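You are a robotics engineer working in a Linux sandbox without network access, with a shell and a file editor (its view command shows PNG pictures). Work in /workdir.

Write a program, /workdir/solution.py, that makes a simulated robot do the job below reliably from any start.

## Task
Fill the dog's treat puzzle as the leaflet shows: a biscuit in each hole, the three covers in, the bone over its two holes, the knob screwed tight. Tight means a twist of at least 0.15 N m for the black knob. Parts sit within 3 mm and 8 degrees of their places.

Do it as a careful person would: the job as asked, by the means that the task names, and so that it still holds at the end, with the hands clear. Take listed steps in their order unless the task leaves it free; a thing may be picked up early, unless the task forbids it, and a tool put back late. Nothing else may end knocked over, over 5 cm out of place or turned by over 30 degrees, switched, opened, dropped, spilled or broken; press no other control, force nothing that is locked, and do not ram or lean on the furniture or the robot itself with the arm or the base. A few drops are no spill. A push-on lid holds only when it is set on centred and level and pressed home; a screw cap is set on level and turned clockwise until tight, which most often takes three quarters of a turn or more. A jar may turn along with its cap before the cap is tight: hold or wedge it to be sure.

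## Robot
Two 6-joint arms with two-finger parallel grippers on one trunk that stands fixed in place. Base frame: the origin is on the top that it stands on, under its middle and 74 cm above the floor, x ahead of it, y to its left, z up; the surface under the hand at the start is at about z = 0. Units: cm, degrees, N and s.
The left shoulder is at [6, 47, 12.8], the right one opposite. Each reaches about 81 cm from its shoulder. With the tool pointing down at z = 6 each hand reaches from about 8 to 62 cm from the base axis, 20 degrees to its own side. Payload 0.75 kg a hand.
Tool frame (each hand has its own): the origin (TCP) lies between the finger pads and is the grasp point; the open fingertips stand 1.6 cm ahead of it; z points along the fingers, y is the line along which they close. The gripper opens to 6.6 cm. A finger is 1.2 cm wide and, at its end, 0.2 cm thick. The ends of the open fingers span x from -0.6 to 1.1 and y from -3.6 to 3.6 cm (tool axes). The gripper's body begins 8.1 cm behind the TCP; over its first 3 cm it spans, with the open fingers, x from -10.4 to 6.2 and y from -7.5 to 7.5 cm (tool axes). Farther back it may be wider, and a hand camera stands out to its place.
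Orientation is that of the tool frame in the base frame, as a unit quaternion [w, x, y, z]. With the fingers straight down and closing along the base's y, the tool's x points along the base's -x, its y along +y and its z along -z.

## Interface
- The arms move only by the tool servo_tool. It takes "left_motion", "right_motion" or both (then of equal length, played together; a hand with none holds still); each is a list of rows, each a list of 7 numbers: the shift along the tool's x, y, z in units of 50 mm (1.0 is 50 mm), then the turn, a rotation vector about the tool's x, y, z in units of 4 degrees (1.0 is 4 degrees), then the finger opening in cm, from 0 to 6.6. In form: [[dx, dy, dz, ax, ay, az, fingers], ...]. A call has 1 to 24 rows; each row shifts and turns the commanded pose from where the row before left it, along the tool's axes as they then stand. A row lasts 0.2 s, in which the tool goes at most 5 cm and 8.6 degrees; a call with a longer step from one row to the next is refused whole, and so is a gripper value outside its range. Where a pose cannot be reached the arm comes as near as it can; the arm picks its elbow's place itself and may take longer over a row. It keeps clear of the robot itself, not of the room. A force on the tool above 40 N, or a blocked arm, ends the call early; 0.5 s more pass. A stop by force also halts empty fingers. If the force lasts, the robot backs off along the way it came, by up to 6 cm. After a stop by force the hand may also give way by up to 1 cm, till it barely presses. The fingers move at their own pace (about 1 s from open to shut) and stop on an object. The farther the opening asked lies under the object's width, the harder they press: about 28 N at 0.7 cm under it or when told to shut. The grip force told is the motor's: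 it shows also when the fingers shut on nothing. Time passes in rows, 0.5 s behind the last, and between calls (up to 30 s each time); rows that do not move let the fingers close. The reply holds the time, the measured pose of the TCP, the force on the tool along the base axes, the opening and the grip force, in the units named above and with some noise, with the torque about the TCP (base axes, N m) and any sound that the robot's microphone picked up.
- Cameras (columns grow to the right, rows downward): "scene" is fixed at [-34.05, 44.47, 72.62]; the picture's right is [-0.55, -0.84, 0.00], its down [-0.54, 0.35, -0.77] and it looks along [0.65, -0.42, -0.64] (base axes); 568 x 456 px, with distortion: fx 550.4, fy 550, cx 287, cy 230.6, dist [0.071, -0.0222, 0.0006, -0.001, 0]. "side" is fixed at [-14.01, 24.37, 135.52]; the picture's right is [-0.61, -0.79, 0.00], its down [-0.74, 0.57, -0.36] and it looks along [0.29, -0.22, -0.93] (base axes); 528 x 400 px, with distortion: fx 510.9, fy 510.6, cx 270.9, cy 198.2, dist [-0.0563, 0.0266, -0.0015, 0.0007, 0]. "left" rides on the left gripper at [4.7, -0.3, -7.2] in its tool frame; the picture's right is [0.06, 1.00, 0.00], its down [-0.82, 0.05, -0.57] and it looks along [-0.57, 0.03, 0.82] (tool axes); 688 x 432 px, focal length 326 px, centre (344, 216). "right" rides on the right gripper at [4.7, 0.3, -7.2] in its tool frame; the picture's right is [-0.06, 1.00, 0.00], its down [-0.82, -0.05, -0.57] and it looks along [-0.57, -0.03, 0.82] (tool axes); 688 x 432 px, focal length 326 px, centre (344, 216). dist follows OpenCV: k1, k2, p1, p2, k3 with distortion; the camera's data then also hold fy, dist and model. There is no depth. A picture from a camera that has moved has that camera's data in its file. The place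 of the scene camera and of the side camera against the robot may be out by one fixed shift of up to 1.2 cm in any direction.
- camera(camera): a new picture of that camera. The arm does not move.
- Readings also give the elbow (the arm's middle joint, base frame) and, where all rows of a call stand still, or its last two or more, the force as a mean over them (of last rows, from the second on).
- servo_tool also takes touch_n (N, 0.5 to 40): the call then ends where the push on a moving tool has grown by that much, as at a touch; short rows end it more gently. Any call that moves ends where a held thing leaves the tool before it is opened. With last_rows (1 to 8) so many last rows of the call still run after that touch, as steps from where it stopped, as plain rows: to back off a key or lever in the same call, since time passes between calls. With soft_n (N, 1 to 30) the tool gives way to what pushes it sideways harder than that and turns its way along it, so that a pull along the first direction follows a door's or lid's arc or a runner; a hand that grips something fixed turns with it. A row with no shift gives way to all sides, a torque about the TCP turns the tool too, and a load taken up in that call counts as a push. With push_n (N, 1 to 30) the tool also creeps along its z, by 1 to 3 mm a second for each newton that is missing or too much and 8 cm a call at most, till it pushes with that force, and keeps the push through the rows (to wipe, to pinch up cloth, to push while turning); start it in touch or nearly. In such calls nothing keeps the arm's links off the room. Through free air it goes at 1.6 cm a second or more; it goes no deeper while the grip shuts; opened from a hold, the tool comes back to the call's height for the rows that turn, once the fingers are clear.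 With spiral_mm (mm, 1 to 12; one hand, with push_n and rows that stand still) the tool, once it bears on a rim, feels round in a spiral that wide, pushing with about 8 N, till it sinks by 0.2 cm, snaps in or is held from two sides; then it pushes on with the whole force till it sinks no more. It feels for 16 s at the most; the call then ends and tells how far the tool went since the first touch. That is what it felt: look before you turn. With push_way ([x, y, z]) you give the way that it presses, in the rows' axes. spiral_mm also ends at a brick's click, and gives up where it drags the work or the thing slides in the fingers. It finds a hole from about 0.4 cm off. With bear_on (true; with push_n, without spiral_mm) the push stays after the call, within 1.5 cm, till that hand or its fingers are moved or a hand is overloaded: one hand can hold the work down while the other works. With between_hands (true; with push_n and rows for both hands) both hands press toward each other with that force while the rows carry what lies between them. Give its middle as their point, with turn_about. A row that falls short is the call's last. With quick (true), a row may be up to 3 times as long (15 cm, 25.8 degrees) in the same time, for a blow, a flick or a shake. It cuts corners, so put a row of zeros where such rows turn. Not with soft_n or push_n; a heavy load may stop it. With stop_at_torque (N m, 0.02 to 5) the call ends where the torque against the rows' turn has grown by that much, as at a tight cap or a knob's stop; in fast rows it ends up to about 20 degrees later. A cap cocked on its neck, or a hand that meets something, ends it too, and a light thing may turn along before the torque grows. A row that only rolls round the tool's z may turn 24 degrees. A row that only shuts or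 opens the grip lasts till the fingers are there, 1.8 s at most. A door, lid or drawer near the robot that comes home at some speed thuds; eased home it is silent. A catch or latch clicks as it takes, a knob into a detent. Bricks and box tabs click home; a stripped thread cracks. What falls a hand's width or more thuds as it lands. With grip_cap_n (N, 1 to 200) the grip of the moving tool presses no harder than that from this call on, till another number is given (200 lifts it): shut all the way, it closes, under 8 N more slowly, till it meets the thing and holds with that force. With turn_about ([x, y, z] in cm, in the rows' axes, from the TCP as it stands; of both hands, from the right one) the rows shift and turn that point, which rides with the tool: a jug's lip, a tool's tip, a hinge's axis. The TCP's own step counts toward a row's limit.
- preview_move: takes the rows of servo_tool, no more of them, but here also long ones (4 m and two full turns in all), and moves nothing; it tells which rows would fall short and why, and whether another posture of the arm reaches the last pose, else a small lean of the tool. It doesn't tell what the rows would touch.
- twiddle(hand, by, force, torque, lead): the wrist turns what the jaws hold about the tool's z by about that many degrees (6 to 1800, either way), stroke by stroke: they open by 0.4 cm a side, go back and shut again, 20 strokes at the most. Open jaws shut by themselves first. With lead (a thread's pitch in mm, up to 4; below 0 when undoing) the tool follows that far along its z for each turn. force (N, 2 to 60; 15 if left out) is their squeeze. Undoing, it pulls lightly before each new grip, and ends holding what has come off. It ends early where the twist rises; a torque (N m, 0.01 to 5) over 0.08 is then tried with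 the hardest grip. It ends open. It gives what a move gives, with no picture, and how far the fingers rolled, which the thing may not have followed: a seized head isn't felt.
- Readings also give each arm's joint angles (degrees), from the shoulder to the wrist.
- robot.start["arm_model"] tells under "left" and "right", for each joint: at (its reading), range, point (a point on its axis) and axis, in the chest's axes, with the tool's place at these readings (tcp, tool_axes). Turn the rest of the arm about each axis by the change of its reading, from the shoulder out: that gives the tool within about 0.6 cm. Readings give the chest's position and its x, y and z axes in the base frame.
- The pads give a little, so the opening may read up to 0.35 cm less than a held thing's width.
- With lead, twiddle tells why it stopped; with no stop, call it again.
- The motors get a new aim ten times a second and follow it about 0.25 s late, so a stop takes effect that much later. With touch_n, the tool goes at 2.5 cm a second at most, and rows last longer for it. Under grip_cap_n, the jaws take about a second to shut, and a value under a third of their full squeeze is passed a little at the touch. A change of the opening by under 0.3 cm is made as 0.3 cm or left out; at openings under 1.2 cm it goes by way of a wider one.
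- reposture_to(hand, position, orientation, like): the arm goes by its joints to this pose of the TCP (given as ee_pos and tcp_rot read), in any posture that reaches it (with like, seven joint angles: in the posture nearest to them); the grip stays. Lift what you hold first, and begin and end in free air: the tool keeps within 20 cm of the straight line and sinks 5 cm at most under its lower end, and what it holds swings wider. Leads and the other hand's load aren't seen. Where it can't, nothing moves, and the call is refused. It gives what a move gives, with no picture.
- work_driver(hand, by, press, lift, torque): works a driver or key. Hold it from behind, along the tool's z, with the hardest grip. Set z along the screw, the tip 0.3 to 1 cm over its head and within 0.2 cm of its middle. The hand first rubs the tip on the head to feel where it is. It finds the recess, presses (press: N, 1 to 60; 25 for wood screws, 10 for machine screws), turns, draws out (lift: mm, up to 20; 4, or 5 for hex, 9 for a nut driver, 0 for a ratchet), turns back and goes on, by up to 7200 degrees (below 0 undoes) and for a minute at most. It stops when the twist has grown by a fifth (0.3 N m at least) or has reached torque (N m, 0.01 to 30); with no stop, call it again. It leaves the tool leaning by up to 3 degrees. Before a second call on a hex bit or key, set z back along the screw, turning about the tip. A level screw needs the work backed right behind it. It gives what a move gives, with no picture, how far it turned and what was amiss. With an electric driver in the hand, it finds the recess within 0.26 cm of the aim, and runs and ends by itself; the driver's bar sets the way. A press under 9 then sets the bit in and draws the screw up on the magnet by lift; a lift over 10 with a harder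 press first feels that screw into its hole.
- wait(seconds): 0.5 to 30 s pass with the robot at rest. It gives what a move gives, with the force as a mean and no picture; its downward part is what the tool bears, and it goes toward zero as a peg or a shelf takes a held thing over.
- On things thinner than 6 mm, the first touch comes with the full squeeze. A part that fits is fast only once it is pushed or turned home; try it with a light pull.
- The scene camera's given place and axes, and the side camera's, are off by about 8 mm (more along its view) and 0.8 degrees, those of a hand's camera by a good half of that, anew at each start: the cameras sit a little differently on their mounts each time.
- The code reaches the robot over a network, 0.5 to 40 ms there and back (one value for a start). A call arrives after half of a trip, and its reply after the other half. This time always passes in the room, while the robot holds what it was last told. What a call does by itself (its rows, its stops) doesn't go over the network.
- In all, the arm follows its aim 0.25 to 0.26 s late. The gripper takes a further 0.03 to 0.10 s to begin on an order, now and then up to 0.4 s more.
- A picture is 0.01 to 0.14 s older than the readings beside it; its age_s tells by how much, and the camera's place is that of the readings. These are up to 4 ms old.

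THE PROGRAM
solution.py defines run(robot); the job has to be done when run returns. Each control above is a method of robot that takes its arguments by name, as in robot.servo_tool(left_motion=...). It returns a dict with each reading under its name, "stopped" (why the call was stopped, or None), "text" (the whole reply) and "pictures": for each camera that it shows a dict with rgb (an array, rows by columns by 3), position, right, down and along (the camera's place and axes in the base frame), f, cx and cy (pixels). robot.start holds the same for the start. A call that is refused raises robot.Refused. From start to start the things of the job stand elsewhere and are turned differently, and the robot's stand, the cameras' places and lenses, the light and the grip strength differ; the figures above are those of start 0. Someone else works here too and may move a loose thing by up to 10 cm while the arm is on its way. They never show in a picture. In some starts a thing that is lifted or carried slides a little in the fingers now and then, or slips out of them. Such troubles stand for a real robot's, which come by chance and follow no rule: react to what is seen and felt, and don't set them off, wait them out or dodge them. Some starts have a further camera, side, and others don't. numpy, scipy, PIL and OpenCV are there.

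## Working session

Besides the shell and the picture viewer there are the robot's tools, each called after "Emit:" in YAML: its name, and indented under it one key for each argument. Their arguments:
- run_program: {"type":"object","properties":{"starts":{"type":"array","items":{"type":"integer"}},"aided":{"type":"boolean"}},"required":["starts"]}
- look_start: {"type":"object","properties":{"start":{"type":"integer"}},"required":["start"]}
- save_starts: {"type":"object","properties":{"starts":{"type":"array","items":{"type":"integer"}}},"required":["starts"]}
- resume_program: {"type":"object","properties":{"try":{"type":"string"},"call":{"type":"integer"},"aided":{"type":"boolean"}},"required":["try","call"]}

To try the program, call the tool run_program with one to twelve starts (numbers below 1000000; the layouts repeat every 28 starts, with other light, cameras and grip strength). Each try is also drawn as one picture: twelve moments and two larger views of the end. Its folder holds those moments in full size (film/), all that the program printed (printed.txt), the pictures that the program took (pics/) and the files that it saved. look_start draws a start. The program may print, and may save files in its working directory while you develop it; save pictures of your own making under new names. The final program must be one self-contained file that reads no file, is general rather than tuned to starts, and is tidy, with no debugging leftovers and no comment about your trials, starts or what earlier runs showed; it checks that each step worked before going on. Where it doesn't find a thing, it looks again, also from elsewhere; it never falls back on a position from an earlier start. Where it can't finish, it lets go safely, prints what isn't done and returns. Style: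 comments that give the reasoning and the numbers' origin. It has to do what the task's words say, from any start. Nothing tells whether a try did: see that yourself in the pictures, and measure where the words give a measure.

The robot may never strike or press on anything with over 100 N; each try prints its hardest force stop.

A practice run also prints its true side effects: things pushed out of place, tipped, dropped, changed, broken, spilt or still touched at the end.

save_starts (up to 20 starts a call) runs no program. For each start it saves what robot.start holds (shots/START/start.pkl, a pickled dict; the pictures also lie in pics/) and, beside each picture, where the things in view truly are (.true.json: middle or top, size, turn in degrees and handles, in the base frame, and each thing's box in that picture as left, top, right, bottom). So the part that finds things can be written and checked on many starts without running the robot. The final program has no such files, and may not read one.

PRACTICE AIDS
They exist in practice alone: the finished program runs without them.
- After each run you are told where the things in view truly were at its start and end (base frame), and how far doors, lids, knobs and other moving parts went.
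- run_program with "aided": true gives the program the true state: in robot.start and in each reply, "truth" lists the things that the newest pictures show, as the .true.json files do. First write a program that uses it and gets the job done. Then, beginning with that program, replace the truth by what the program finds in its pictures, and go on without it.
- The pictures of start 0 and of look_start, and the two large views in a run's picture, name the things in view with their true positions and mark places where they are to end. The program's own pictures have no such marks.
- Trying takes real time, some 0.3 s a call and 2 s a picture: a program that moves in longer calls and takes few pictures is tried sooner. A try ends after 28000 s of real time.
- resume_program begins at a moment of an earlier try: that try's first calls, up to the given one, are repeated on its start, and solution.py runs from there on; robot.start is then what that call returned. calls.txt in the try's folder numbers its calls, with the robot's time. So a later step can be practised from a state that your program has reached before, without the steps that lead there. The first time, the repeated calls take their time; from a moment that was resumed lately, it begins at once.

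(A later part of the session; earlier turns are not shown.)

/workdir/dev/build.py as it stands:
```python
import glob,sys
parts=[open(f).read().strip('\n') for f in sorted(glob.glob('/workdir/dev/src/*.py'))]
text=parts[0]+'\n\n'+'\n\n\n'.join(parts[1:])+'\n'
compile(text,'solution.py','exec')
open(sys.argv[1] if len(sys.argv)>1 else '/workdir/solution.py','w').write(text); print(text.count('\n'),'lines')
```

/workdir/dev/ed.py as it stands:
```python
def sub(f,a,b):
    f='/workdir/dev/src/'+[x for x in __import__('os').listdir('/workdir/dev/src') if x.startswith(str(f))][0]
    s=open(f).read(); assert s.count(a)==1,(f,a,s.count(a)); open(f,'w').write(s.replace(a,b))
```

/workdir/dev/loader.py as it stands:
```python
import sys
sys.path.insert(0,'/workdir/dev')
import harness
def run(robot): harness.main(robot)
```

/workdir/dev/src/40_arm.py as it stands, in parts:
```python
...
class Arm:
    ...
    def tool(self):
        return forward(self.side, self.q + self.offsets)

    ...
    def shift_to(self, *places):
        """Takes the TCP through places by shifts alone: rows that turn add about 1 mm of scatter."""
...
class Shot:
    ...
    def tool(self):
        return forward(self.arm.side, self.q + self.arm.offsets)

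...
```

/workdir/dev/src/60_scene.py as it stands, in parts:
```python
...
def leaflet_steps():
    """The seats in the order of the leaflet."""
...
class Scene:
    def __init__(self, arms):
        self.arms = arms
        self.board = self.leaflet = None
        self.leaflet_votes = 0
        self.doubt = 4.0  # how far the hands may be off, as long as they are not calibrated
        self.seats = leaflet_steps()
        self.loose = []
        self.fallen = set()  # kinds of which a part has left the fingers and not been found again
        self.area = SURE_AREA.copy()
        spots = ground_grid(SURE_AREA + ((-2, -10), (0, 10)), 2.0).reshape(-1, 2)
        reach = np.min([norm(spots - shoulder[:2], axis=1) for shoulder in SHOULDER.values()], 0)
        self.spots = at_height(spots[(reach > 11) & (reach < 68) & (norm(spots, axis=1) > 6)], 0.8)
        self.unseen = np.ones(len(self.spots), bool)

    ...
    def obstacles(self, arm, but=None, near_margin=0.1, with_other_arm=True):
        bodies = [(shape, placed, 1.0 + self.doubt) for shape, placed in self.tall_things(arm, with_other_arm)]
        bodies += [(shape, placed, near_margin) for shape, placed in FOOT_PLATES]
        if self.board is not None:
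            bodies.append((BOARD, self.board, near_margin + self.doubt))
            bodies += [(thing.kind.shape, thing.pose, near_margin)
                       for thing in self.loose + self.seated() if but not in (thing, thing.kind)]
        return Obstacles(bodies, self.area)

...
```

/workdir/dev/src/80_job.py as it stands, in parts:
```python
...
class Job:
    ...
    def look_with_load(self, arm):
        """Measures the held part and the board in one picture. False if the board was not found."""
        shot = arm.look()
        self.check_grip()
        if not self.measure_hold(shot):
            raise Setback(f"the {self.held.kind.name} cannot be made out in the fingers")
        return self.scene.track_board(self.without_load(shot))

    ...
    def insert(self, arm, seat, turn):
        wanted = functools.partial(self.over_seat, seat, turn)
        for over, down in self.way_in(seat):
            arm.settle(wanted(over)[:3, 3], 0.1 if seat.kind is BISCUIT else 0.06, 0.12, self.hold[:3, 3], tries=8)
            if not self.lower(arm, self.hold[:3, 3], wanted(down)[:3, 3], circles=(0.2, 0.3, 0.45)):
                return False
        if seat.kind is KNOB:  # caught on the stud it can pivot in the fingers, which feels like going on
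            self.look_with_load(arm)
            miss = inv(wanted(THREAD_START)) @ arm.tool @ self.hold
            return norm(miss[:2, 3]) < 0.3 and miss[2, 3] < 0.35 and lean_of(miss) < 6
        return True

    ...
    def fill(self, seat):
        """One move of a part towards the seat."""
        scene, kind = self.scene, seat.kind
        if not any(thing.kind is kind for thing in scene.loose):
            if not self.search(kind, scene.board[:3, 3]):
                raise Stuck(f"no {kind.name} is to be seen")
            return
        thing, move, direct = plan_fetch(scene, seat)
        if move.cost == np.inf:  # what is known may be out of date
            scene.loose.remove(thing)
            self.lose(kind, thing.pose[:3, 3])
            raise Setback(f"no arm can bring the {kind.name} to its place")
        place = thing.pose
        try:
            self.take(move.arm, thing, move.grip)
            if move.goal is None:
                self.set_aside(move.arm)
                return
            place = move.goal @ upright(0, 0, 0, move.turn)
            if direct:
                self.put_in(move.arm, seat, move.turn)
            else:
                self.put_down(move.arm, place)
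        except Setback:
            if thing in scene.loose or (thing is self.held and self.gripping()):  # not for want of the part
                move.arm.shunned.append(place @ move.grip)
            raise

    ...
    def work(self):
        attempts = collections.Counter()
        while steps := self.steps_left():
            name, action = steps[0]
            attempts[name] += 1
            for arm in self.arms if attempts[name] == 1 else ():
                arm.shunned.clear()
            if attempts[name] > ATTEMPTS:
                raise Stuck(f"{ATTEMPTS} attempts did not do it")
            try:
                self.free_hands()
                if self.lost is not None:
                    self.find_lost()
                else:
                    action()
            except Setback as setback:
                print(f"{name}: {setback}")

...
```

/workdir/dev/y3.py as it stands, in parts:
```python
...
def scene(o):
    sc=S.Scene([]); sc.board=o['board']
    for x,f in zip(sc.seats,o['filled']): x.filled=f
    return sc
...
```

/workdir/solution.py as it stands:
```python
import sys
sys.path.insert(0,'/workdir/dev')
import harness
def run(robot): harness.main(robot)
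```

```bash
cd /workdir/dev; python - <<'E'
from ed import sub
sub(80,'''        if seat.kind is KNOB:  # caught on the stud it can pivot in the fingers, which feels like going on
            self.look_with_load(arm)
''','''        if seat.kind is KNOB:
            if arm.force[2] < 5:  # it has to bear on the thread, and heights are only known to 0.2 cm
                arm.shift_to(arm.tool[:3, 3] - 0.25 * UP)
            self.look_with_load(arm)  # caught on the stud it can pivot in the fingers, which feels like going on
''')
E
awk -F'[# ]' '$2>=136 && $2<=185' ../runs/039_start305/out.txt | grep -v -E 'wind_back' | cut -c1-200 | head -60; sed -n 140,300p src/70_plan.py
```

```text
#136     lower L [ 0.35 -0.01  2.39] [27.36 -5.49  3.28] -> True 2 calls miss [-0.04  0.01 -0.03] F [ 3.4 -6.1  1.3]
#136    insert L first biscuit under the bone _ -> True 
#137    fingers 2.90 -> None gap 2.88
#140    track_board _ -> True [22.60 -10.51 3.45|-87.2 0.0]
#140    biscuit_top [27.36 -5.47 1.00|-87.2 0.0] -> [27.33 -5.37 2.73|149.2 2.7] 
#140     track_board _ -> True [22.60 -10.51 3.45|-87.2 0.0]
#140     seat_miss _ first biscuit under the bone -> fit[-0.05 -0.00 -0.04|-0.0 1.8] s0.81 n52 
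#140    check_seat _ first biscuit under the bone -> True 
#140   plan_fetch second biscuit under the bone -> (biscuit[6.67 4.20 -0.10|-0.0 0.0] move(4.9 right tilt -8 turn 100)[27.83 -15.06 1.00|-87.2 0.0] True) cpu 0.2
#140 t201 take R biscuit[6.67 4.20 -0.10|-0.0 0.0] [0.38 0.32 2.44|40.0 172.0]
#144    sight R biscuit[6.67 4.20 -0.10|-0.0 0.0] 2.00 -> None 
#144 SETBACK in take: there is no room to grip the biscuit this way
#144   plan_fetch second biscuit under the bone -> (biscuit[6.35 4.06 0.15|-0.0 0.0] move(inf None tilt 0 turn 0)None True) cpu 26.7
#144 t213 find_lost 
#144 t213  search biscuit [6.35 4.06 0.15]
#149     track_board _ -> True [22.63 -10.27 3.54|-87.2 0.1]
#149 t251   examine biscuit [6.63 4.36 0.8 ] 0
#151      track_board _ -> True [22.61 -10.28 3.47|-87.1 0.1]
#151      locate_fallen biscuit [6.59 4.38 0.8 ] -> [6.61 4.29 -0.01|0.1 2.2] cpu 0.2
#151    new biscuit [6.61 4.29 -0.01|0.1 2.2]
#151   plan_fetch second biscuit under the bone -> (biscuit[6.61 4.29 -0.01|0.1 0.0] move(10.6 right tilt 24 turn 290)[27.85 -14.82 1.02|-87.1 0.1] True) cpu 2.3
#151 t253 take R biscuit[6.61 4.29 -0.01|0.1 0.0] [0.25 0.15 2.60|-150.0 156.0]
#155    sight R biscuit[6.61 4.29 -0.01|0.1 0.0] 2.00 -> None 
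#155 SETBACK in take: there is no room to grip the biscuit this way
#155   plan_fetch second biscuit under the bone -> (biscuit[6.27 4.00 0.00|0.1 0.0] move(inf None tilt 0 turn 0)None True) cpu 26.1
#155 t268 find_lost 
#155 t268  search biscuit [6.27 4.   0.  ]
#160     track_board _ -> True [22.62 -10.25 3.50|-87.2 0.1]
#160 t308   examine biscuit [6.62 4.4  0.8 ] 0
#162      track_board _ -> True [22.62 -10.31 3.46|-87.2 0.1]
#162      locate_fallen biscuit [6.62 4.39 0.8 ] -> [6.63 4.30 0.01|-0.4 2.1] cpu 0.2
#162    new biscuit [6.63 4.30 0.01|-0.4 2.1]
#162   plan_fetch second biscuit under the bone -> (biscuit[6.63 4.30 0.01|-0.4 0.0] move(11.1 left tilt 24 turn 170)[27.85 -14.85 1.01|-87.2 0.1] True) cpu 2.4
#162 t310 take L biscuit[6.63 4.30 0.01|-0.4 0.0] [0.25 0.15 2.60|-150.0 156.0]
#164    sight L biscuit[6.63 4.30 0.01|-0.4 0.0] 2.00 -> None 
#166    sight L biscuit[6.58 4.31 -0.04|-0.4 0.0] 0.80 -> None 
#168    settle [6.56 4.32 1.66] 0.15 0.30 [0.3  0.   1.39] -> False 2 calls miss [ 0.21 -0.44  0.35]
#171    settle [6.56 4.32 1.16] 0.08 0.10 [0.3  0.   1.39] -> True 3 calls miss [-0.    0.06 -0.04]
#172    fingers 0 12 -> None gap 2.24
#174 t326 put_in L second biscuit under the bone _
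#174 t326  line_up L second biscuit under the bone _
#176     measure_hold _ -> True hold [0.53 0.   2.63] axis [-24.16  -0.33 -51.96] at [27.37 -14.88 7.88|81.5 2.0] [([28.2, -14.5, 8.8], 172.0, 1)]
#176     track_board _ -> True [22.56 -10.58 3.49|-87.1 0.1]
#179     settle [ 27.8  -15.11   4.18] 0.10 0.20 [0.53 0.   2.63] -> True 2 calls miss [-0.05 -0.01 -0.04]
#180     measure_hold _ -> True hold [ 0.61 -0.01  2.5 ] axis [-24.43  -0.33 -51.83] at [27.78 -14.99 4.30|82.9 0.8] [([28.6, -14.7, 5.1], 174.0, 1)]
#180     track_board _ -> True [22.56 -10.60 3.51|-87.3 0.1]
#183     settle [ 27.78 -15.15   3.71] 0.10 0.12 [ 0.61 -0.01  2.5 ] -> True 3 calls miss [-0.    0.02 -0.09]
#185     lower L [ 0.61 -0.01  2.5 ] [ 27.78 -15.15   3.22] -> True 2 calls miss [0.02 0.03 0.06] F [  4.4 -12.6   0.4]
#185    insert L second biscuit under the bone _ -> True 
            grip = grip_pose(thing.kind, yaw, tilt)
            tool = thing.pose @ grip
            if abs(tool[2, 1]) < 0.3 and tool[2, 2] < -0.55:  # closing about level, fingers down
                moves.append(Move(abs(tilt) / 4 + strain(arm, tool, 1.5, points, obstacles), arm, grip))
    return cheapest(moves)


def plan_release(arm, kind, hold, spot, obstacles):
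    """Sets a held part down at a spot, as near to upright as the hand can have it."""
    points, best = hand_points(kind.width + 2 * SIDE_ROOM), Move()
    for lean, turn in itertools.product((0, 15, -15, 35, -35, 60, -60, 90, -90), kind.likenesses()):
        if abs(lean) / 3 < best.cost:
            goal = spot @ upright(0, 0, 0, turn)
            goal = pivoted(goal, rot_from_vector(lean * (goal @ inv(hold))[:3, 1]), goal[:3, 3])
            goal = moved(goal, -kind.lowest(goal) * UP)
            cost = abs(lean) / 3 + strain(arm, goal @ inv(hold), 1.5, points, obstacles)
            best = cheapest([best, Move(cost, arm, inv(hold), goal)])
    return best


def plan_seating(scene, thing, source, seat):
    # With a biscuit the fingertips go a little way into the recess, which has room for them.
    lowest = 0.2 - BISCUIT.tips - seat.local[2, 3] if seat.kind is BISCUIT else 0.0
    return plan_move(scene, thing, source, scene.board @ seat.local, (lowest, max(seat.rim, 0) + 1.3 - seat.local[2, 3]))


def free_spots(scene, thing, seat):
    """Clear places on the table between a part and its seat, those best reached from both sides first."""
    kind, goal = thing.kind, scene.board @ seat.local
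    obstacles = scene.obstacles(None, but=thing, near_margin=1.2, with_other_arm=False)
    reach = np.max([norm(scene.spots[:, :2] - SHOULDER[nearest_side(end[:3, 3])][:2], axis=1)
                    for end in (thing.pose, goal)], 0)
    outline, taken = kind.shape.corners()[::2], []
    for number in np.argsort(np.maximum(reach, 45) + 0.05 * norm(scene.spots - goal[:3, 3], axis=1) + 5 * scene.unseen):
        place = scene.spots[number]
        inset = min((place[:2] - scene.area[0]).min(), (scene.area[1] - place[:2]).min())
        if reach[number] > 68 or inset < 2 + kind.radius or any(norm(place - old) < 4 for old in taken):
            continue
        spots = [upright(*place[:2], 0, yaw) for yaw in (range(0, 180, 30) if kind is BONE else [0])]
        spots = [spot for spot in spots if obstacles.room(carry(spot, outline)) > 0]
        taken += [place] * bool(spots)
        yield from spots


def plan_stopover(scene, thing, seat, way_to, dead_end=np.inf):
    """The best move to a spot on the table; its cost includes the move from there to the seat,
    or dead_end where there is none. way_to plans the move to a given spot."""
    best = Move()
    for number, spot in enumerate(itertools.islice(free_spots(scene, thing, seat), 80)):
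        onward = min(plan_seating(scene, thing, spot, seat).cost, dead_end)
        if onward < best.cost:
            move = way_to(spot)
            move.cost += onward
            best = cheapest([best, move])
        if best.cost < 4 + number / 3:  # the longer the search, the less choosy
            break
    return best


def plan_fetch(scene, seat):
    """The part to fetch, the move, and whether that ends in the seat rather than on the way to it."""
    things = sorted((thing for thing in scene.loose if thing.kind is seat.kind),
                    key=lambda thing: apart(thing.pose, scene.board @ seat.local))
    things = [thing for thing in things if scene.on_board(thing.pose[:3, 3])] or things  # they may be in the way
    options = [(thing, plan_seating(scene, thing, thing.pose, seat), True) for thing in things]
    for thing in things:
        # A second grip is worth it where the direct move is very awkward.
        if min(move.cost for _, move, _ in options) > (10 if thing is things[0] else 25):
            if lean_of(thing.pose) > 45:
                move = plan_rescue(scene, thing)
            else:
                move = plan_stopover(scene, thing, seat, lambda spot: plan_move(scene, thing, thing.pose, spot, (0, 1.5)))
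            move.cost += 6
            options.append((thing, move, False))
    return min(options, key=lambda option: option[1].cost)


def knob_grip(yaw, tilt):
    """As grip_pose, but with the knob on the wrist's axis: an upright hand then only has to roll."""
    return grip_pose(KNOB, yaw, tilt) @ pose(place=(PAD[0] * max(0, 1 - tilt / 16), 0, 0))


def plan_stroke(arm, knob, obstacles):
    """The longest clockwise stroke about the knob: its length, the hand's first yaw and its tilt."""
    points, best = hand_points(KNOB.width + 2 * SIDE_ROOM), (0, 0, 0)
    for tilt in TILTS:
        first = None
        for yaw in heading(arm.side, knob[:3, 3]) + np.arange(160, -161, -8):
            tool = moved(knob_grip(yaw, tilt), knob[:3, 3])
            if hand_room(arm, tool, points, obstacles) < 0.1 or arm.joints_for(moved(tool, 0.6 * UP), spare=1.6) is None:
                first = None
                continue
            first = yaw if first is None else first
            if first - yaw > best[0] + 8:
                best = (first - yaw, first, tilt)
    return best


def polar(side, tool):
    """A pose as seen from the shoulder: bearing, distance, height, and yaw, tilt and roll."""
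    bearing = heading(side, tool[:3, 3])
    angles = Rotation.from_matrix(rot_z(-bearing) @ tool[:3, :3] @ rot_y(180)).as_euler("ZYX", degrees=True)
    return np.array([bearing, norm(tool[:2, 3] - SHOULDER[side][:2]), tool[2, 3], *angles])


def from_polar(side, values):
    bearing, distance, height, yaw, pitch, roll = values
    place = SHOULDER[side] * (1, 1, 0) + rot_z(bearing) @ (distance, 0, height)
    return pose(rot_z(bearing + yaw) @ rot_y(pitch) @ rot_x(roll) @ rot_y(180), place)


def plan_way(arm, goal, points, obstacles):
    """Legs of poses to the goal: up, round the shoulder and down, as low and direct as is clear."""
    ends = polar(arm.side, arm.tool), polar(arm.side, goal)
    rooms = [(end, np.nan_to_num(hand_room(arm, end, points, obstacles), neginf=-0.5)) for end in (arm.tool, goal)]

    def is_clear(tool):
        """Close to an end that is itself tight, the way may be as tight."""
        needed = min(room - 0.3 + 0.25 * max(0, norm(tool[:3, 3] - end[:3, 3]) - 3) for end, room in rooms)
        return hand_room(arm, tool, points, obstacles) > min(needed, 0)

    hanging = max(end[2, 3] - carry(end, points)[:, 2].min() for end in (arm.tool, goal))
    spans = ((0, 75), (0, 58), (30, 58), (0, 52), (36, 52), (42, 56), (0, 45), (36, 38), (0, 30))
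    detours = itertools.product((0, 4, 9, 16), spans, (1, 0))
    for lift, span, keep_tilt in sorted(detours, key=lambda way: way[0] - 0.2 * np.ptp(way[1]) - 3 * way[2]):
        vias = [np.array([end[0], np.clip(end[1], *span), max(end[2], CARRY_HEIGHT + hanging + lift), *end[3:]])
                for end in ends]
        if not keep_tilt:
            vias[0][3] = vias[1][3] = 0
        corners, legs = [ends[0], *vias, ends[1]], []
        for first, second in zip(corners, corners[1:]):
            change = abs(second - first) / (3.0 / np.radians(max(first[1], second[1])), 3.0, 3.0, 6.0, 6.0, 6.0)
            count = int(np.ceil(max(norm(change[:3]), norm(change[3:]) + abs(second - first)[0] / 8)))
            if change.max() > 0.02:
                legs.append([from_polar(arm.side, values) for values in np.linspace(first, second, count + 1)[1:]])
        if all(is_clear(tool) for leg in legs for tool in leg):
            return legs
    raise Setback(f"the {arm.side} arm has no clear way")


def viewpoint(arm, target, distance, obstacles, turn=0.0, tilt=0.0):
    """A clear pose from which the target shows above the fingers, or else between them."""
    points = hand_points(OPEN)
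    bearing = heading(arm.side, target)
    for back in range(0, 30, 3):
        for extra_turn, extra_tilt in ((0, 0), (0, 10), (-35, 0), (35, 0), (0, 20), (-70, 0), (70, 0)):
            hand = hand_pose((0, 0, 0), bearing + turn + extra_turn, tilt + extra_tilt)
            # 16 degrees off the fingers' line, as the camera has it, is the middle of the free rows.
            sight = arm.mount[:3, 3] + (distance + 7.2) * np.array([-np.tan(np.radians(16)), 0, 1])
            tool = moved(hand, target - hand[:3, :3] @ sight - back * rot_z(bearing)[:, 0])
            q = arm.joints_for(tool)
            # Neither stretched, nor folded or swung so far that the elbow stands out behind.
            if q is not None and q[2] > 35 and q[1] > -45 and abs(q[0]) < 120 and hand_room(arm, tool, points, obstacles) > 1.0:
                return tool
    return None
```

```bash
cd /workdir/dev; python - <<'E'
from ed import sub
sub(60,'''        self.seats = leaflet_steps()
        self.loose = []''','''        self.margin = 1.0  # kept from tall things, whose places are known to about that
        self.seats = leaflet_steps()
        self.loose = []''')
sub(60,'(shape, placed, 1.0 + self.doubt)','(shape, placed, self.margin + self.doubt)')
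sub(80,'''        if move.cost == np.inf:  # what is known may be out of date
            scene.loose.remove(thing)''','''        if move.cost == np.inf:  # what is known may be out of date, or the part lie close by something tall
            scene.margin = 0.4
            scene.loose.remove(thing)''')
sub(80,'''            for arm in self.arms if attempts[name] == 1 else ():
                arm.shunned.clear()
''','''            if attempts[name] == 1:
                self.scene.margin = 1.0
                for arm in self.arms:
                    arm.shunned.clear()
''')
E
python build.py /tmp/chk.py; cp loader.py ../solution.py
```

```text
2248 lines
```

Emit:
run_program:
  starts: [312,313,314,315,316,317,318,319,320,321,322,323]
  aided: true

```text
start 312: the program ran to its end; ended at 834 s after 585 calls; force stops 0; side effects: none; picture: runs/040_start312/film.png
truly, at the start (base frame, cm): treat puzzle board middle [30.8, -15.1, 3.2], turned -13.0 degrees; round dog biscuit middle [19.7, 13.7, 0.8], turned -31.0 degrees; round dog biscuit middle [29.4, 27.7, 0.8], turned -104.0 degrees; round dog biscuit middle [39.2, 34.3, 0.8], turned 58.0 degrees; round dog biscuit middle [8.5, 18.3, 0.8], turned 133.0 degrees; round cover middle [15.9, -33.4, 1.7], turned -91.0 degrees; square cover middle [20.1, -44.9, 1.7], turned -120.0 degrees; triangle cover middle [24.9, -33.2, 1.7], turned 71.0 degrees; wooden bone middle [33.3, 13.6, 0.8], turned -42.0 degrees; black knob middle [35.2, -31.7, 1.1], turned -66.0 degrees; leaflet middle [60.7, -13.9, 13.3], turned -96.0 degrees
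truly, at the end (base frame, cm): treat puzzle board middle [30.8, -15.1, 3.2], turned -13.0 degrees; round dog biscuit middle [20.9, -17.0, 1.8], turned -45.0 degrees; round dog biscuit middle [38.7, -21.9, 1.8], turned -80.0 degrees; round dog biscuit middle [27.3, -9.1, 1.8], turned 14.0 degrees; round dog biscuit middle [29.8, -19.2, 1.8], turned -101.0 degrees; round cover middle [20.8, -17.2, 4.4], turned -75.0 degrees; square cover middle [29.8, -19.2, 4.4], turned -103.0 degrees; triangle cover middle [38.2, -22.1, 4.4], turned 108.0 degrees; wooden bone middle [31.9, -10.2, 4.3], turned -14.0 degrees; black knob middle [31.9, -10.3, 6.1], turned -62.0 degrees; leaflet middle [60.7, -13.9, 13.3], turned -96.0 degrees

start 313: the program ran to its end; ended at 630 s after 439 calls; force stops 0; side effects: none; picture: runs/040_start313/film.png
truly, at the start (base frame, cm): treat puzzle board middle [28.8, 1.7, 3.2], turned -92.0 degrees; round dog biscuit middle [10.4, 18.6, 0.8], turned 162.0 degrees; round dog biscuit middle [45.8, 8.3, 0.8], turned -141.0 degrees; round dog biscuit middle [24.4, 31.7, 0.8], turned -36.0 degrees; round dog biscuit middle [27.9, 20.9, 0.8], turned -161.0 degrees; round dog biscuit middle [19.8, 35.1, 0.8], turned -170.0 degrees; round cover middle [10.3, -27.2, 1.7], turned -102.0 degrees; square cover middle [43.4, -7.5, 1.7], turned 106.0 degrees; triangle cover middle [39.1, -35.7, 1.7], turned -42.0 degrees; wooden bone middle [41.1, 30.4, 0.8], turned -41.0 degrees; black knob middle [39.7, -21.4, 1.1], turned 164.0 degrees; leaflet middle [62.8, -0.7, 13.3], turned -92.0 degrees
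truly, at the end (base frame, cm): treat puzzle board middle [28.7, 1.7, 3.2], turned -92.0 degrees; round dog biscuit middle [23.5, -7.3, 1.8], turned 166.0 degrees; round dog biscuit middle [24.4, 2.0, 1.8], turned -67.0 degrees; round dog biscuit middle [24.9, 11.1, 1.8], turned -171.0 degrees; round dog biscuit middle [33.5, -3.2, 1.8], turned 171.0 degrees; round cover middle [24.9, 11.0, 4.4], turned 115.0 degrees; square cover middle [24.6, 1.9, 4.4], turned 88.0 degrees; triangle cover middle [23.4, -6.8, 4.4], turned 28.0 degrees; wooden bone middle [33.7, 1.5, 4.3], turned -93.0 degrees; black knob middle [33.7, 1.5, 6.1], turned 175.0 degrees

start 314: the program ran to its end; ended at 624 s after 427 calls; force stops 0; side effects: none; picture: runs/040_start314/film.png
truly, at the start (base frame, cm): treat puzzle board middle [30.6, 5.3, 3.2], turned -90.0 degrees; round dog biscuit middle [20.9, 23.0, 0.8], turned -57.0 degrees; round dog biscuit middle [29.0, 41.8, 0.8], turned 65.0 degrees; round dog biscuit middle [9.0, 10.9, 0.8], turned 151.0 degrees; round dog biscuit middle [45.4, 11.2, 0.8], turned -49.0 degrees; round dog biscuit middle [14.4, 11.9, 0.8], turned -121.0 degrees; round cover middle [16.2, -5.9, 1.7], turned -3.0 degrees; square cover middle [12.5, -29.7, 1.7], turned -144.0 degrees; triangle cover middle [3.9, -18.9, 1.7], turned -75.0 degrees; wooden bone middle [42.4, 37.1, 0.8], turned -111.0 degrees; black knob middle [42.5, -16.6, 1.1], turned -118.0 degrees; leaflet middle [62.1, -3.5, 13.3], turned -81.0 degrees
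truly, at the end (base frame, cm): treat puzzle board middle [30.6, 5.3, 3.2], turned -90.0 degrees; round dog biscuit middle [35.7, 0.3, 1.8], turned 7.0 degrees; round dog biscuit middle [26.3, 14.4, 1.8], turned 18.0 degrees; round dog biscuit middle [25.5, -3.9, 1.8], turned 149.0 degrees; round dog biscuit middle [35.6, 10.1, 1.8], turned 51.0 degrees; round dog biscuit middle [26.4, 5.4, 1.8], turned -116.0 degrees; round cover middle [26.5, 14.5, 4.4], turned 16.0 degrees; square cover middle [26.3, 5.3, 4.4], turned 90.0 degrees; triangle cover middle [26.2, -4.0, 4.4], turned -91.0 degrees; wooden bone middle [35.6, 5.3, 4.3], turned 90.0 degrees; black knob middle [35.6, 5.3, 6.1], turned -122.0 degrees

start 315: the program ran to its end; ended at 788 s after 484 calls; force stops 0; side effects: none; picture: runs/040_start315/film.png
truly, at the start (base frame, cm): treat puzzle board middle [32.1, -4.3, 3.2], turned -89.0 degrees; round dog biscuit middle [18.2, -3.8, 0.8], turned -45.0 degrees; round dog biscuit middle [8.4, 13.9, 0.8], turned -103.0 degrees; round dog biscuit middle [46.0, 30.5, 0.8], turned -166.0 degrees; round dog biscuit middle [15.6, 3.0, 0.8], turned 36.0 degrees; round dog biscuit middle [26.7, 20.9, 0.8], turned -23.0 degrees; round cover middle [41.0, -39.2, 1.7], turned -159.0 degrees; square cover middle [33.7, -26.5, 1.7], turned 147.0 degrees; triangle cover middle [17.7, -28.7, 1.7], turned 120.0 degrees; wooden bone middle [46.4, 21.4, 0.8], turned -23.0 degrees; black knob middle [20.7, -46.2, 1.1], turned -110.0 degrees
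truly, at the end (base frame, cm): treat puzzle board middle [32.1, -4.3, 3.2], turned -89.0 degrees; round dog biscuit middle [27.8, 4.9, 1.8], turned -35.0 degrees; round dog biscuit middle [27.4, -13.6, 1.8], turned -123.0 degrees; round dog biscuit middle [37.0, 0.6, 1.8], turned 155.0 degrees; round dog biscuit middle [27.9, -4.3, 1.8], turned 26.0 degrees; round dog biscuit middle [37.3, -8.9, 1.8], turned -25.0 degrees; round cover middle [27.7, 4.8, 4.4], turned -108.0 degrees; square cover middle [27.9, -4.3, 4.4], turned -179.0 degrees; triangle cover middle [27.2, -13.9, 4.4], turned 151.0 degrees; wooden bone middle [37.1, -4.3, 4.3], turned -89.0 degrees; black knob middle [37.1, -4.2, 6.1], turned -79.0 degrees; leaflet middle [60.0, -7.4, 13.3], turned -89.0 degrees

start 316: the program ran to its end; ended at 724 s after 464 calls; force stops 0; side effects: none; picture: runs/040_start316/film.png
truly, at the start (base frame, cm): treat puzzle board middle [19.9, -1.1, 3.2], turned -76.0 degrees; round dog biscuit middle [46.5, 3.4, 0.8], turned 101.0 degrees; round dog biscuit middle [43.7, 8.8, 0.8], turned 77.0 degrees; round dog biscuit middle [47.2, -1.7, 0.8], turned 124.0 degrees; round dog biscuit middle [24.5, 29.8, 0.8], turned 91.0 degrees; round dog biscuit middle [8.4, 20.3, 0.8], turned 166.0 degrees; round cover middle [34.8, -24.6, 1.7], turned 166.0 degrees; square cover middle [32.0, -46.0, 1.7], turned -146.0 degrees; triangle cover middle [39.3, -11.1, 1.7], turned 28.0 degrees; wooden bone middle [35.5, 29.6, 0.8], turned -29.0 degrees; black knob middle [46.4, -28.9, 1.1], turned 32.0 degrees; leaflet middle [63.0, -1.2, 13.3], turned -96.0 degrees
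truly, at the end (base frame, cm): treat puzzle board middle [19.9, -1.2, 3.2], turned -76.0 degrees; round dog biscuit middle [17.6, -11.2, 1.8], turned 74.0 degrees; round dog biscuit middle [13.5, 6.7, 1.8], turned 48.0 degrees; round dog biscuit middle [26.0, -4.8, 1.8], turned 146.0 degrees; round dog biscuit middle [23.6, 4.7, 1.8], turned 64.0 degrees; round dog biscuit middle [15.8, -2.2, 1.8], turned -176.0 degrees; round cover middle [13.6, 6.7, 4.4], turned -150.0 degrees; square cover middle [15.8, -2.2, 4.4], turned -75.0 degrees; triangle cover middle [17.2, -10.9, 4.4], turned 45.0 degrees; wooden bone middle [24.7, 0.1, 4.3], turned -75.0 degrees; black knob middle [24.7, 0.1, 6.1], turned 52.0 degrees

start 317: the program ran to its end; ended at 596 s after 418 calls; force stops 0; side effects: none; picture: runs/040_start317/film.png
truly, at the start (base frame, cm): treat puzzle board middle [32.2, 6.0, 3.2], turned -84.0 degrees; round dog biscuit middle [25.8, 29.7, 0.8], turned -10.0 degrees; round dog biscuit middle [22.9, 38.0, 0.8], turned 55.0 degrees; round dog biscuit middle [32.3, 30.0, 0.8], turned -18.0 degrees; round dog biscuit middle [46.3, -1.6, 0.8], turned -160.0 degrees; round dog biscuit middle [46.0, 32.8, 0.8], turned -2.0 degrees; round cover middle [43.1, -17.7, 1.7], turned -37.0 degrees; square cover middle [32.8, -15.8, 1.7], turned 116.0 degrees; triangle cover middle [19.2, -32.8, 1.7], turned 102.0 degrees; wooden bone middle [38.2, 31.6, 0.8], turned -89.0 degrees; black knob middle [25.5, -23.2, 1.1], turned 1.0 degrees; leaflet middle [63.0, -0.7, 13.3], turned -94.0 degrees
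truly, at the end (base frame, cm): treat puzzle board middle [32.2, 6.0, 3.2], turned -85.0 degrees; round dog biscuit middle [36.9, 11.1, 1.8], turned 29.0 degrees; round dog biscuit middle [28.1, 5.6, 1.8], turned -42.0 degrees; round dog biscuit middle [37.7, 1.6, 1.8], turned -136.0 degrees; round dog biscuit middle [27.2, 14.7, 1.8], turned -52.0 degrees; round cover middle [27.2, 14.6, 4.4], turned -3.0 degrees; square cover middle [28.0, 5.5, 4.4], turned 96.0 degrees; triangle cover middle [28.2, -4.1, 4.4], turned 157.0 degrees; wooden bone middle [37.3, 6.4, 4.3], turned -84.0 degrees; black knob middle [37.2, 6.4, 6.1], turned -17.0 degrees

start 318: the program ran to its end; ended at 644 s after 442 calls; force stops 0; side effects: none; picture: runs/040_start318/film.png
truly, at the start (base frame, cm): treat puzzle board middle [24.6, -1.4, 3.2], turned 31.0 degrees; round dog biscuit middle [9.5, 30.1, 0.8], turned -3.0 degrees; round dog biscuit middle [20.0, 35.8, 0.8], turned -121.0 degrees; round dog biscuit middle [40.6, 35.0, 0.8], turned -18.0 degrees; round dog biscuit middle [28.4, 20.4, 0.8], turned 27.0 degrees; round dog biscuit middle [15.0, 29.0, 0.8], turned -24.0 degrees; round cover middle [45.0, -26.3, 1.7], turned -165.0 degrees; square cover middle [11.8, -24.7, 1.7], turned -17.0 degrees; triangle cover middle [32.2, -28.1, 1.7], turned 77.0 degrees; wooden bone middle [51.0, 26.3, 0.8], turned -68.0 degrees; black knob middle [38.4, -35.4, 1.1], turned 23.0 degrees; leaflet middle [61.4, -14.3, 13.3], turned -89.0 degrees
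truly, at the end (base frame, cm): treat puzzle board middle [24.6, -1.4, 3.2], turned 31.0 degrees; round dog biscuit middle [18.8, -9.7, 1.8], turned -2.0 degrees; round dog biscuit middle [26.2, 5.3, 1.8], turned -150.0 degrees; round dog biscuit middle [26.7, -4.9, 1.8], turned -48.0 degrees; round dog biscuit middle [34.9, -0.9, 1.8], turned 28.0 degrees; round dog biscuit middle [17.8, 0.5, 1.8], turned -36.0 degrees; round cover middle [18.8, -9.6, 4.4], turned -94.0 degrees; square cover middle [26.7, -5.0, 4.4], turned -60.0 degrees; triangle cover middle [34.6, -1.3, 4.4], turned 151.0 degrees; wooden bone middle [22.0, 2.9, 4.3], turned -149.0 degrees; black knob middle [22.0, 2.9, 6.1], turned 53.0 degrees; leaflet middle [61.4, -14.3, 13.3], turned -89.0 degrees

start 319: the program ran to its end; ended at 605 s after 406 calls; force stops 0; side effects: none; picture: runs/040_start319/film.png
truly, at the start (base frame, cm): treat puzzle board middle [28.2, -7.4, 3.2], turned -92.0 degrees; round dog biscuit middle [48.3, 1.3, 0.8], turned 29.0 degrees; round dog biscuit middle [19.0, 11.5, 0.8], turned 13.0 degrees; round dog biscuit middle [40.2, 16.8, 0.8], turned 67.0 degrees; round dog biscuit middle [16.8, 33.9, 0.8], turned 170.0 degrees; round dog biscuit middle [35.1, 16.7, 0.8], turned -129.0 degrees; round cover middle [44.9, -22.7, 1.7], turned -147.0 degrees; square cover middle [7.2, -15.8, 1.7], turned 133.0 degrees; triangle cover middle [25.8, -44.7, 1.7], turned 65.0 degrees; wooden bone middle [36.8, 29.2, 0.8], turned 10.0 degrees; black knob middle [33.3, -31.3, 1.1], turned 11.0 degrees; leaflet middle [62.4, -8.3, 13.3], turned -89.0 degrees
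truly, at the end (base frame, cm): treat puzzle board middle [28.1, -7.5, 3.2], turned -92.0 degrees; round dog biscuit middle [23.0, -16.5, 1.8], turned 36.0 degrees; round dog biscuit middle [24.3, 1.9, 1.8], turned 18.0 degrees; round dog biscuit middle [32.9, -12.5, 1.8], turned -95.0 degrees; round dog biscuit middle [23.9, -7.1, 1.8], turned -151.0 degrees; round cover middle [24.3, 1.9, 4.4], turned -110.0 degrees; square cover middle [24.0, -7.2, 4.4], turned 88.0 degrees; triangle cover middle [22.7, -16.9, 4.4], turned 148.0 degrees; wooden bone middle [33.1, -7.7, 4.3], turned -92.0 degrees; black knob middle [33.1, -7.7, 6.1], turned 18.0 degrees; leaflet middle [62.4, -8.3, 13.3], turned -89.0 degrees

start 320: the program ran to its end; ended at 829 s after 581 calls; force stops 0; side effects: none; picture: runs/040_start320/film.png
truly, at the start (base frame, cm): treat puzzle board middle [34.9, 6.6, 3.2], turned -96.0 degrees; round dog biscuit middle [8.2, 14.2, 0.8], turned -141.0 degrees; round dog biscuit middle [13.7, 19.1, 0.8], turned -125.0 degrees; round dog biscuit middle [35.6, 29.9, 0.8], turned 30.0 degrees; round dog biscuit middle [27.0, 26.7, 0.8], turned -63.0 degrees; round dog biscuit middle [10.3, 33.3, 0.8], turned -178.0 degrees; round cover middle [6.5, -10.3, 1.7], turned -77.0 degrees; square cover middle [34.2, -31.0, 1.7], turned 89.0 degrees; triangle cover middle [16.3, -6.9, 1.7], turned -92.0 degrees; wooden bone middle [39.1, 50.8, 0.8], turned 73.0 degrees; black knob middle [45.4, -25.4, 1.1], turned 55.0 degrees; leaflet middle [59.0, 6.3, 13.3], turned -88.0 degrees
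truly, at the end (base frame, cm): treat puzzle board middle [34.9, 6.7, 3.2], turned -96.0 degrees; round dog biscuit middle [30.7, 7.2, 1.8], turned -134.0 degrees; round dog biscuit middle [40.3, 11.1, 1.8], turned -102.0 degrees; round dog biscuit middle [29.3, -2.0, 1.8], turned -89.0 degrees; round dog biscuit middle [39.4, 1.5, 1.8], turned -47.0 degrees; round cover middle [31.6, 16.3, 4.4], turned -42.0 degrees; square cover middle [30.8, 7.2, 4.4], turned 85.0 degrees; triangle cover middle [29.6, -2.1, 4.4], turned -95.0 degrees; wooden bone middle [39.9, 6.2, 4.3], turned -96.0 degrees; black knob middle [39.8, 6.2, 6.1], turned 40.0 degrees; leaflet middle [59.0, 6.3, 13.3], turned -88.0 degrees

start 321: the program ran to its end; ended at 835 s after 517 calls; force stops 0; side effects: none; picture: runs/040_start321/film.png
truly, at the start (base frame, cm): treat puzzle board middle [25.3, -4.1, 3.2], turned -177.0 degrees; round dog biscuit middle [7.7, 26.3, 0.8], turned 157.0 degrees; round dog biscuit middle [40.6, 23.8, 0.8], turned 131.0 degrees; round dog biscuit middle [19.6, 24.6, 0.8], turned -153.0 degrees; round dog biscuit middle [37.7, 13.3, 0.8], turned -49.0 degrees; round dog biscuit middle [43.4, 14.2, 0.8], turned -39.0 degrees; round cover middle [40.8, -46.9, 1.7], turned 134.0 degrees; square cover middle [32.2, -21.4, 1.7], turned 70.0 degrees; triangle cover middle [28.5, -34.4, 1.7], turned -50.0 degrees; wooden bone middle [30.8, 31.6, 0.8], turned -178.0 degrees; black knob middle [13.2, -27.7, 1.1], turned 159.0 degrees; leaflet middle [58.4, -11.5, 13.3], turned -83.0 degrees
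truly, at the end (base frame, cm): treat puzzle board middle [25.2, -4.2, 3.2], turned -178.0 degrees; round dog biscuit middle [25.0, 0.0, 1.8], turned 180.0 degrees; round dog biscuit middle [15.8, 0.2, 1.8], turned 91.0 degrees; round dog biscuit middle [34.4, 0.5, 1.8], turned -151.0 degrees; round dog biscuit middle [20.7, -9.3, 1.8], turned -76.0 degrees; round dog biscuit middle [30.3, -9.0, 1.8], turned -56.0 degrees; round cover middle [34.3, 0.5, 4.4], turned -171.0 degrees; square cover middle [25.1, 0.1, 4.4], turned 92.0 degrees; triangle cover middle [16.2, 0.6, 4.4], turned -58.0 degrees; wooden bone middle [25.4, -9.1, 4.3], turned 2.0 degrees; black knob middle [25.5, -9.1, 6.1], turned 129.0 degrees; leaflet middle [58.4, -11.5, 13.3], turned -83.0 degrees

start 322: the program ran to its end; ended at 927 s after 596 calls; force stops 0; side effects: none; picture: runs/040_start322/film.png
truly, at the start (base frame, cm): treat puzzle board middle [25.3, 12.3, 3.2], turned -92.0 degrees; round dog biscuit middle [18.2, 44.9, 0.8], turned -94.0 degrees; round dog biscuit middle [16.9, 39.7, 0.8], turned 126.0 degrees; round dog biscuit middle [6.0, 19.8, 0.8], turned -153.0 degrees; round dog biscuit middle [12.6, 32.4, 0.8], turned -23.0 degrees; round dog biscuit middle [21.5, 33.0, 0.8], turned -85.0 degrees; round cover middle [10.5, 13.1, 1.7], turned 176.0 degrees; square cover middle [24.4, -24.4, 1.7], turned 12.0 degrees; triangle cover middle [29.2, -13.7, 1.7], turned -51.0 degrees; wooden bone middle [24.8, 44.4, 0.8], turned -90.0 degrees; black knob middle [5.8, -25.3, 1.1], turned -6.0 degrees
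truly, at the end (base frame, cm): treat puzzle board middle [25.2, 12.4, 3.2], turned -92.0 degrees; round dog biscuit middle [30.4, 17.0, 1.8], turned -134.0 degrees; round dog biscuit middle [30.1, 7.5, 1.8], turned 107.0 degrees; round dog biscuit middle [20.2, 3.4, 1.8], turned -133.0 degrees; round dog biscuit middle [21.4, 21.7, 1.8], turned -14.0 degrees; round dog biscuit middle [21.1, 12.6, 1.8], turned -104.0 degrees; round cover middle [21.3, 21.8, 4.4], turned 78.0 degrees; square cover middle [21.0, 12.5, 4.4], turned -2.0 degrees; triangle cover middle [20.6, 3.4, 4.4], turned -92.0 degrees; wooden bone middle [30.2, 12.3, 4.3], turned -91.0 degrees; black knob middle [30.2, 12.3, 6.1], turned 37.0 degrees; leaflet middle [56.1, 13.4, 13.3], turned -88.0 degrees

start 323: the program ran to its end; ended at 190 s after 135 calls; force stops 0; side effects: none; picture: runs/040_start323/film.png
truly, at the start (base frame, cm): treat puzzle board middle [23.3, 6.0, 3.2], turned -174.0 degrees; round dog biscuit middle [18.0, 23.1, 0.8], turned -31.0 degrees; round dog biscuit middle [18.3, 42.2, 0.8], turned -2.0 degrees; round dog biscuit middle [14.4, 36.7, 0.8], turned -82.0 degrees; round dog biscuit middle [34.7, 44.4, 0.8], turned 33.0 degrees; round dog biscuit middle [43.6, 27.7, 0.8], turned 66.0 degrees; round cover middle [46.2, -29.1, 1.7], turned 26.0 degrees; square cover middle [34.2, -30.7, 1.7], turned 39.0 degrees; triangle cover middle [33.1, -15.5, 1.7], turned 138.0 degrees; wooden bone middle [36.3, 26.8, 0.8], turned -86.0 degrees; black knob middle [18.3, -27.3, 1.1], turned 50.0 degrees; leaflet middle [63.3, 6.5, 13.3], turned -84.0 degrees
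truly, at the end (base frame, cm): treat puzzle board middle [23.3, 6.0, 3.2], turned -174.0 degrees; round dog biscuit middle [13.6, 9.9, 1.8], turned -42.0 degrees; round dog biscuit middle [18.3, 42.2, 0.8], turned -2.0 degrees; round dog biscuit middle [14.4, 36.7, 0.8], turned -82.0 degrees; round dog biscuit middle [32.0, 11.1, 1.8], turned -21.0 degrees; round dog biscuit middle [23.0, 10.2, 1.8], turned 35.0 degrees; round cover middle [46.2, -29.1, 1.7], turned 26.0 degrees; square cover middle [34.2, -30.7, 1.7], turned 39.0 degrees; triangle cover middle [33.1, -15.5, 1.7], turned 138.0 degrees; wooden bone middle [36.3, 26.8, 0.8], turned -86.0 degrees; black knob middle [18.3, -27.3, 1.1], turned 50.0 degrees
```

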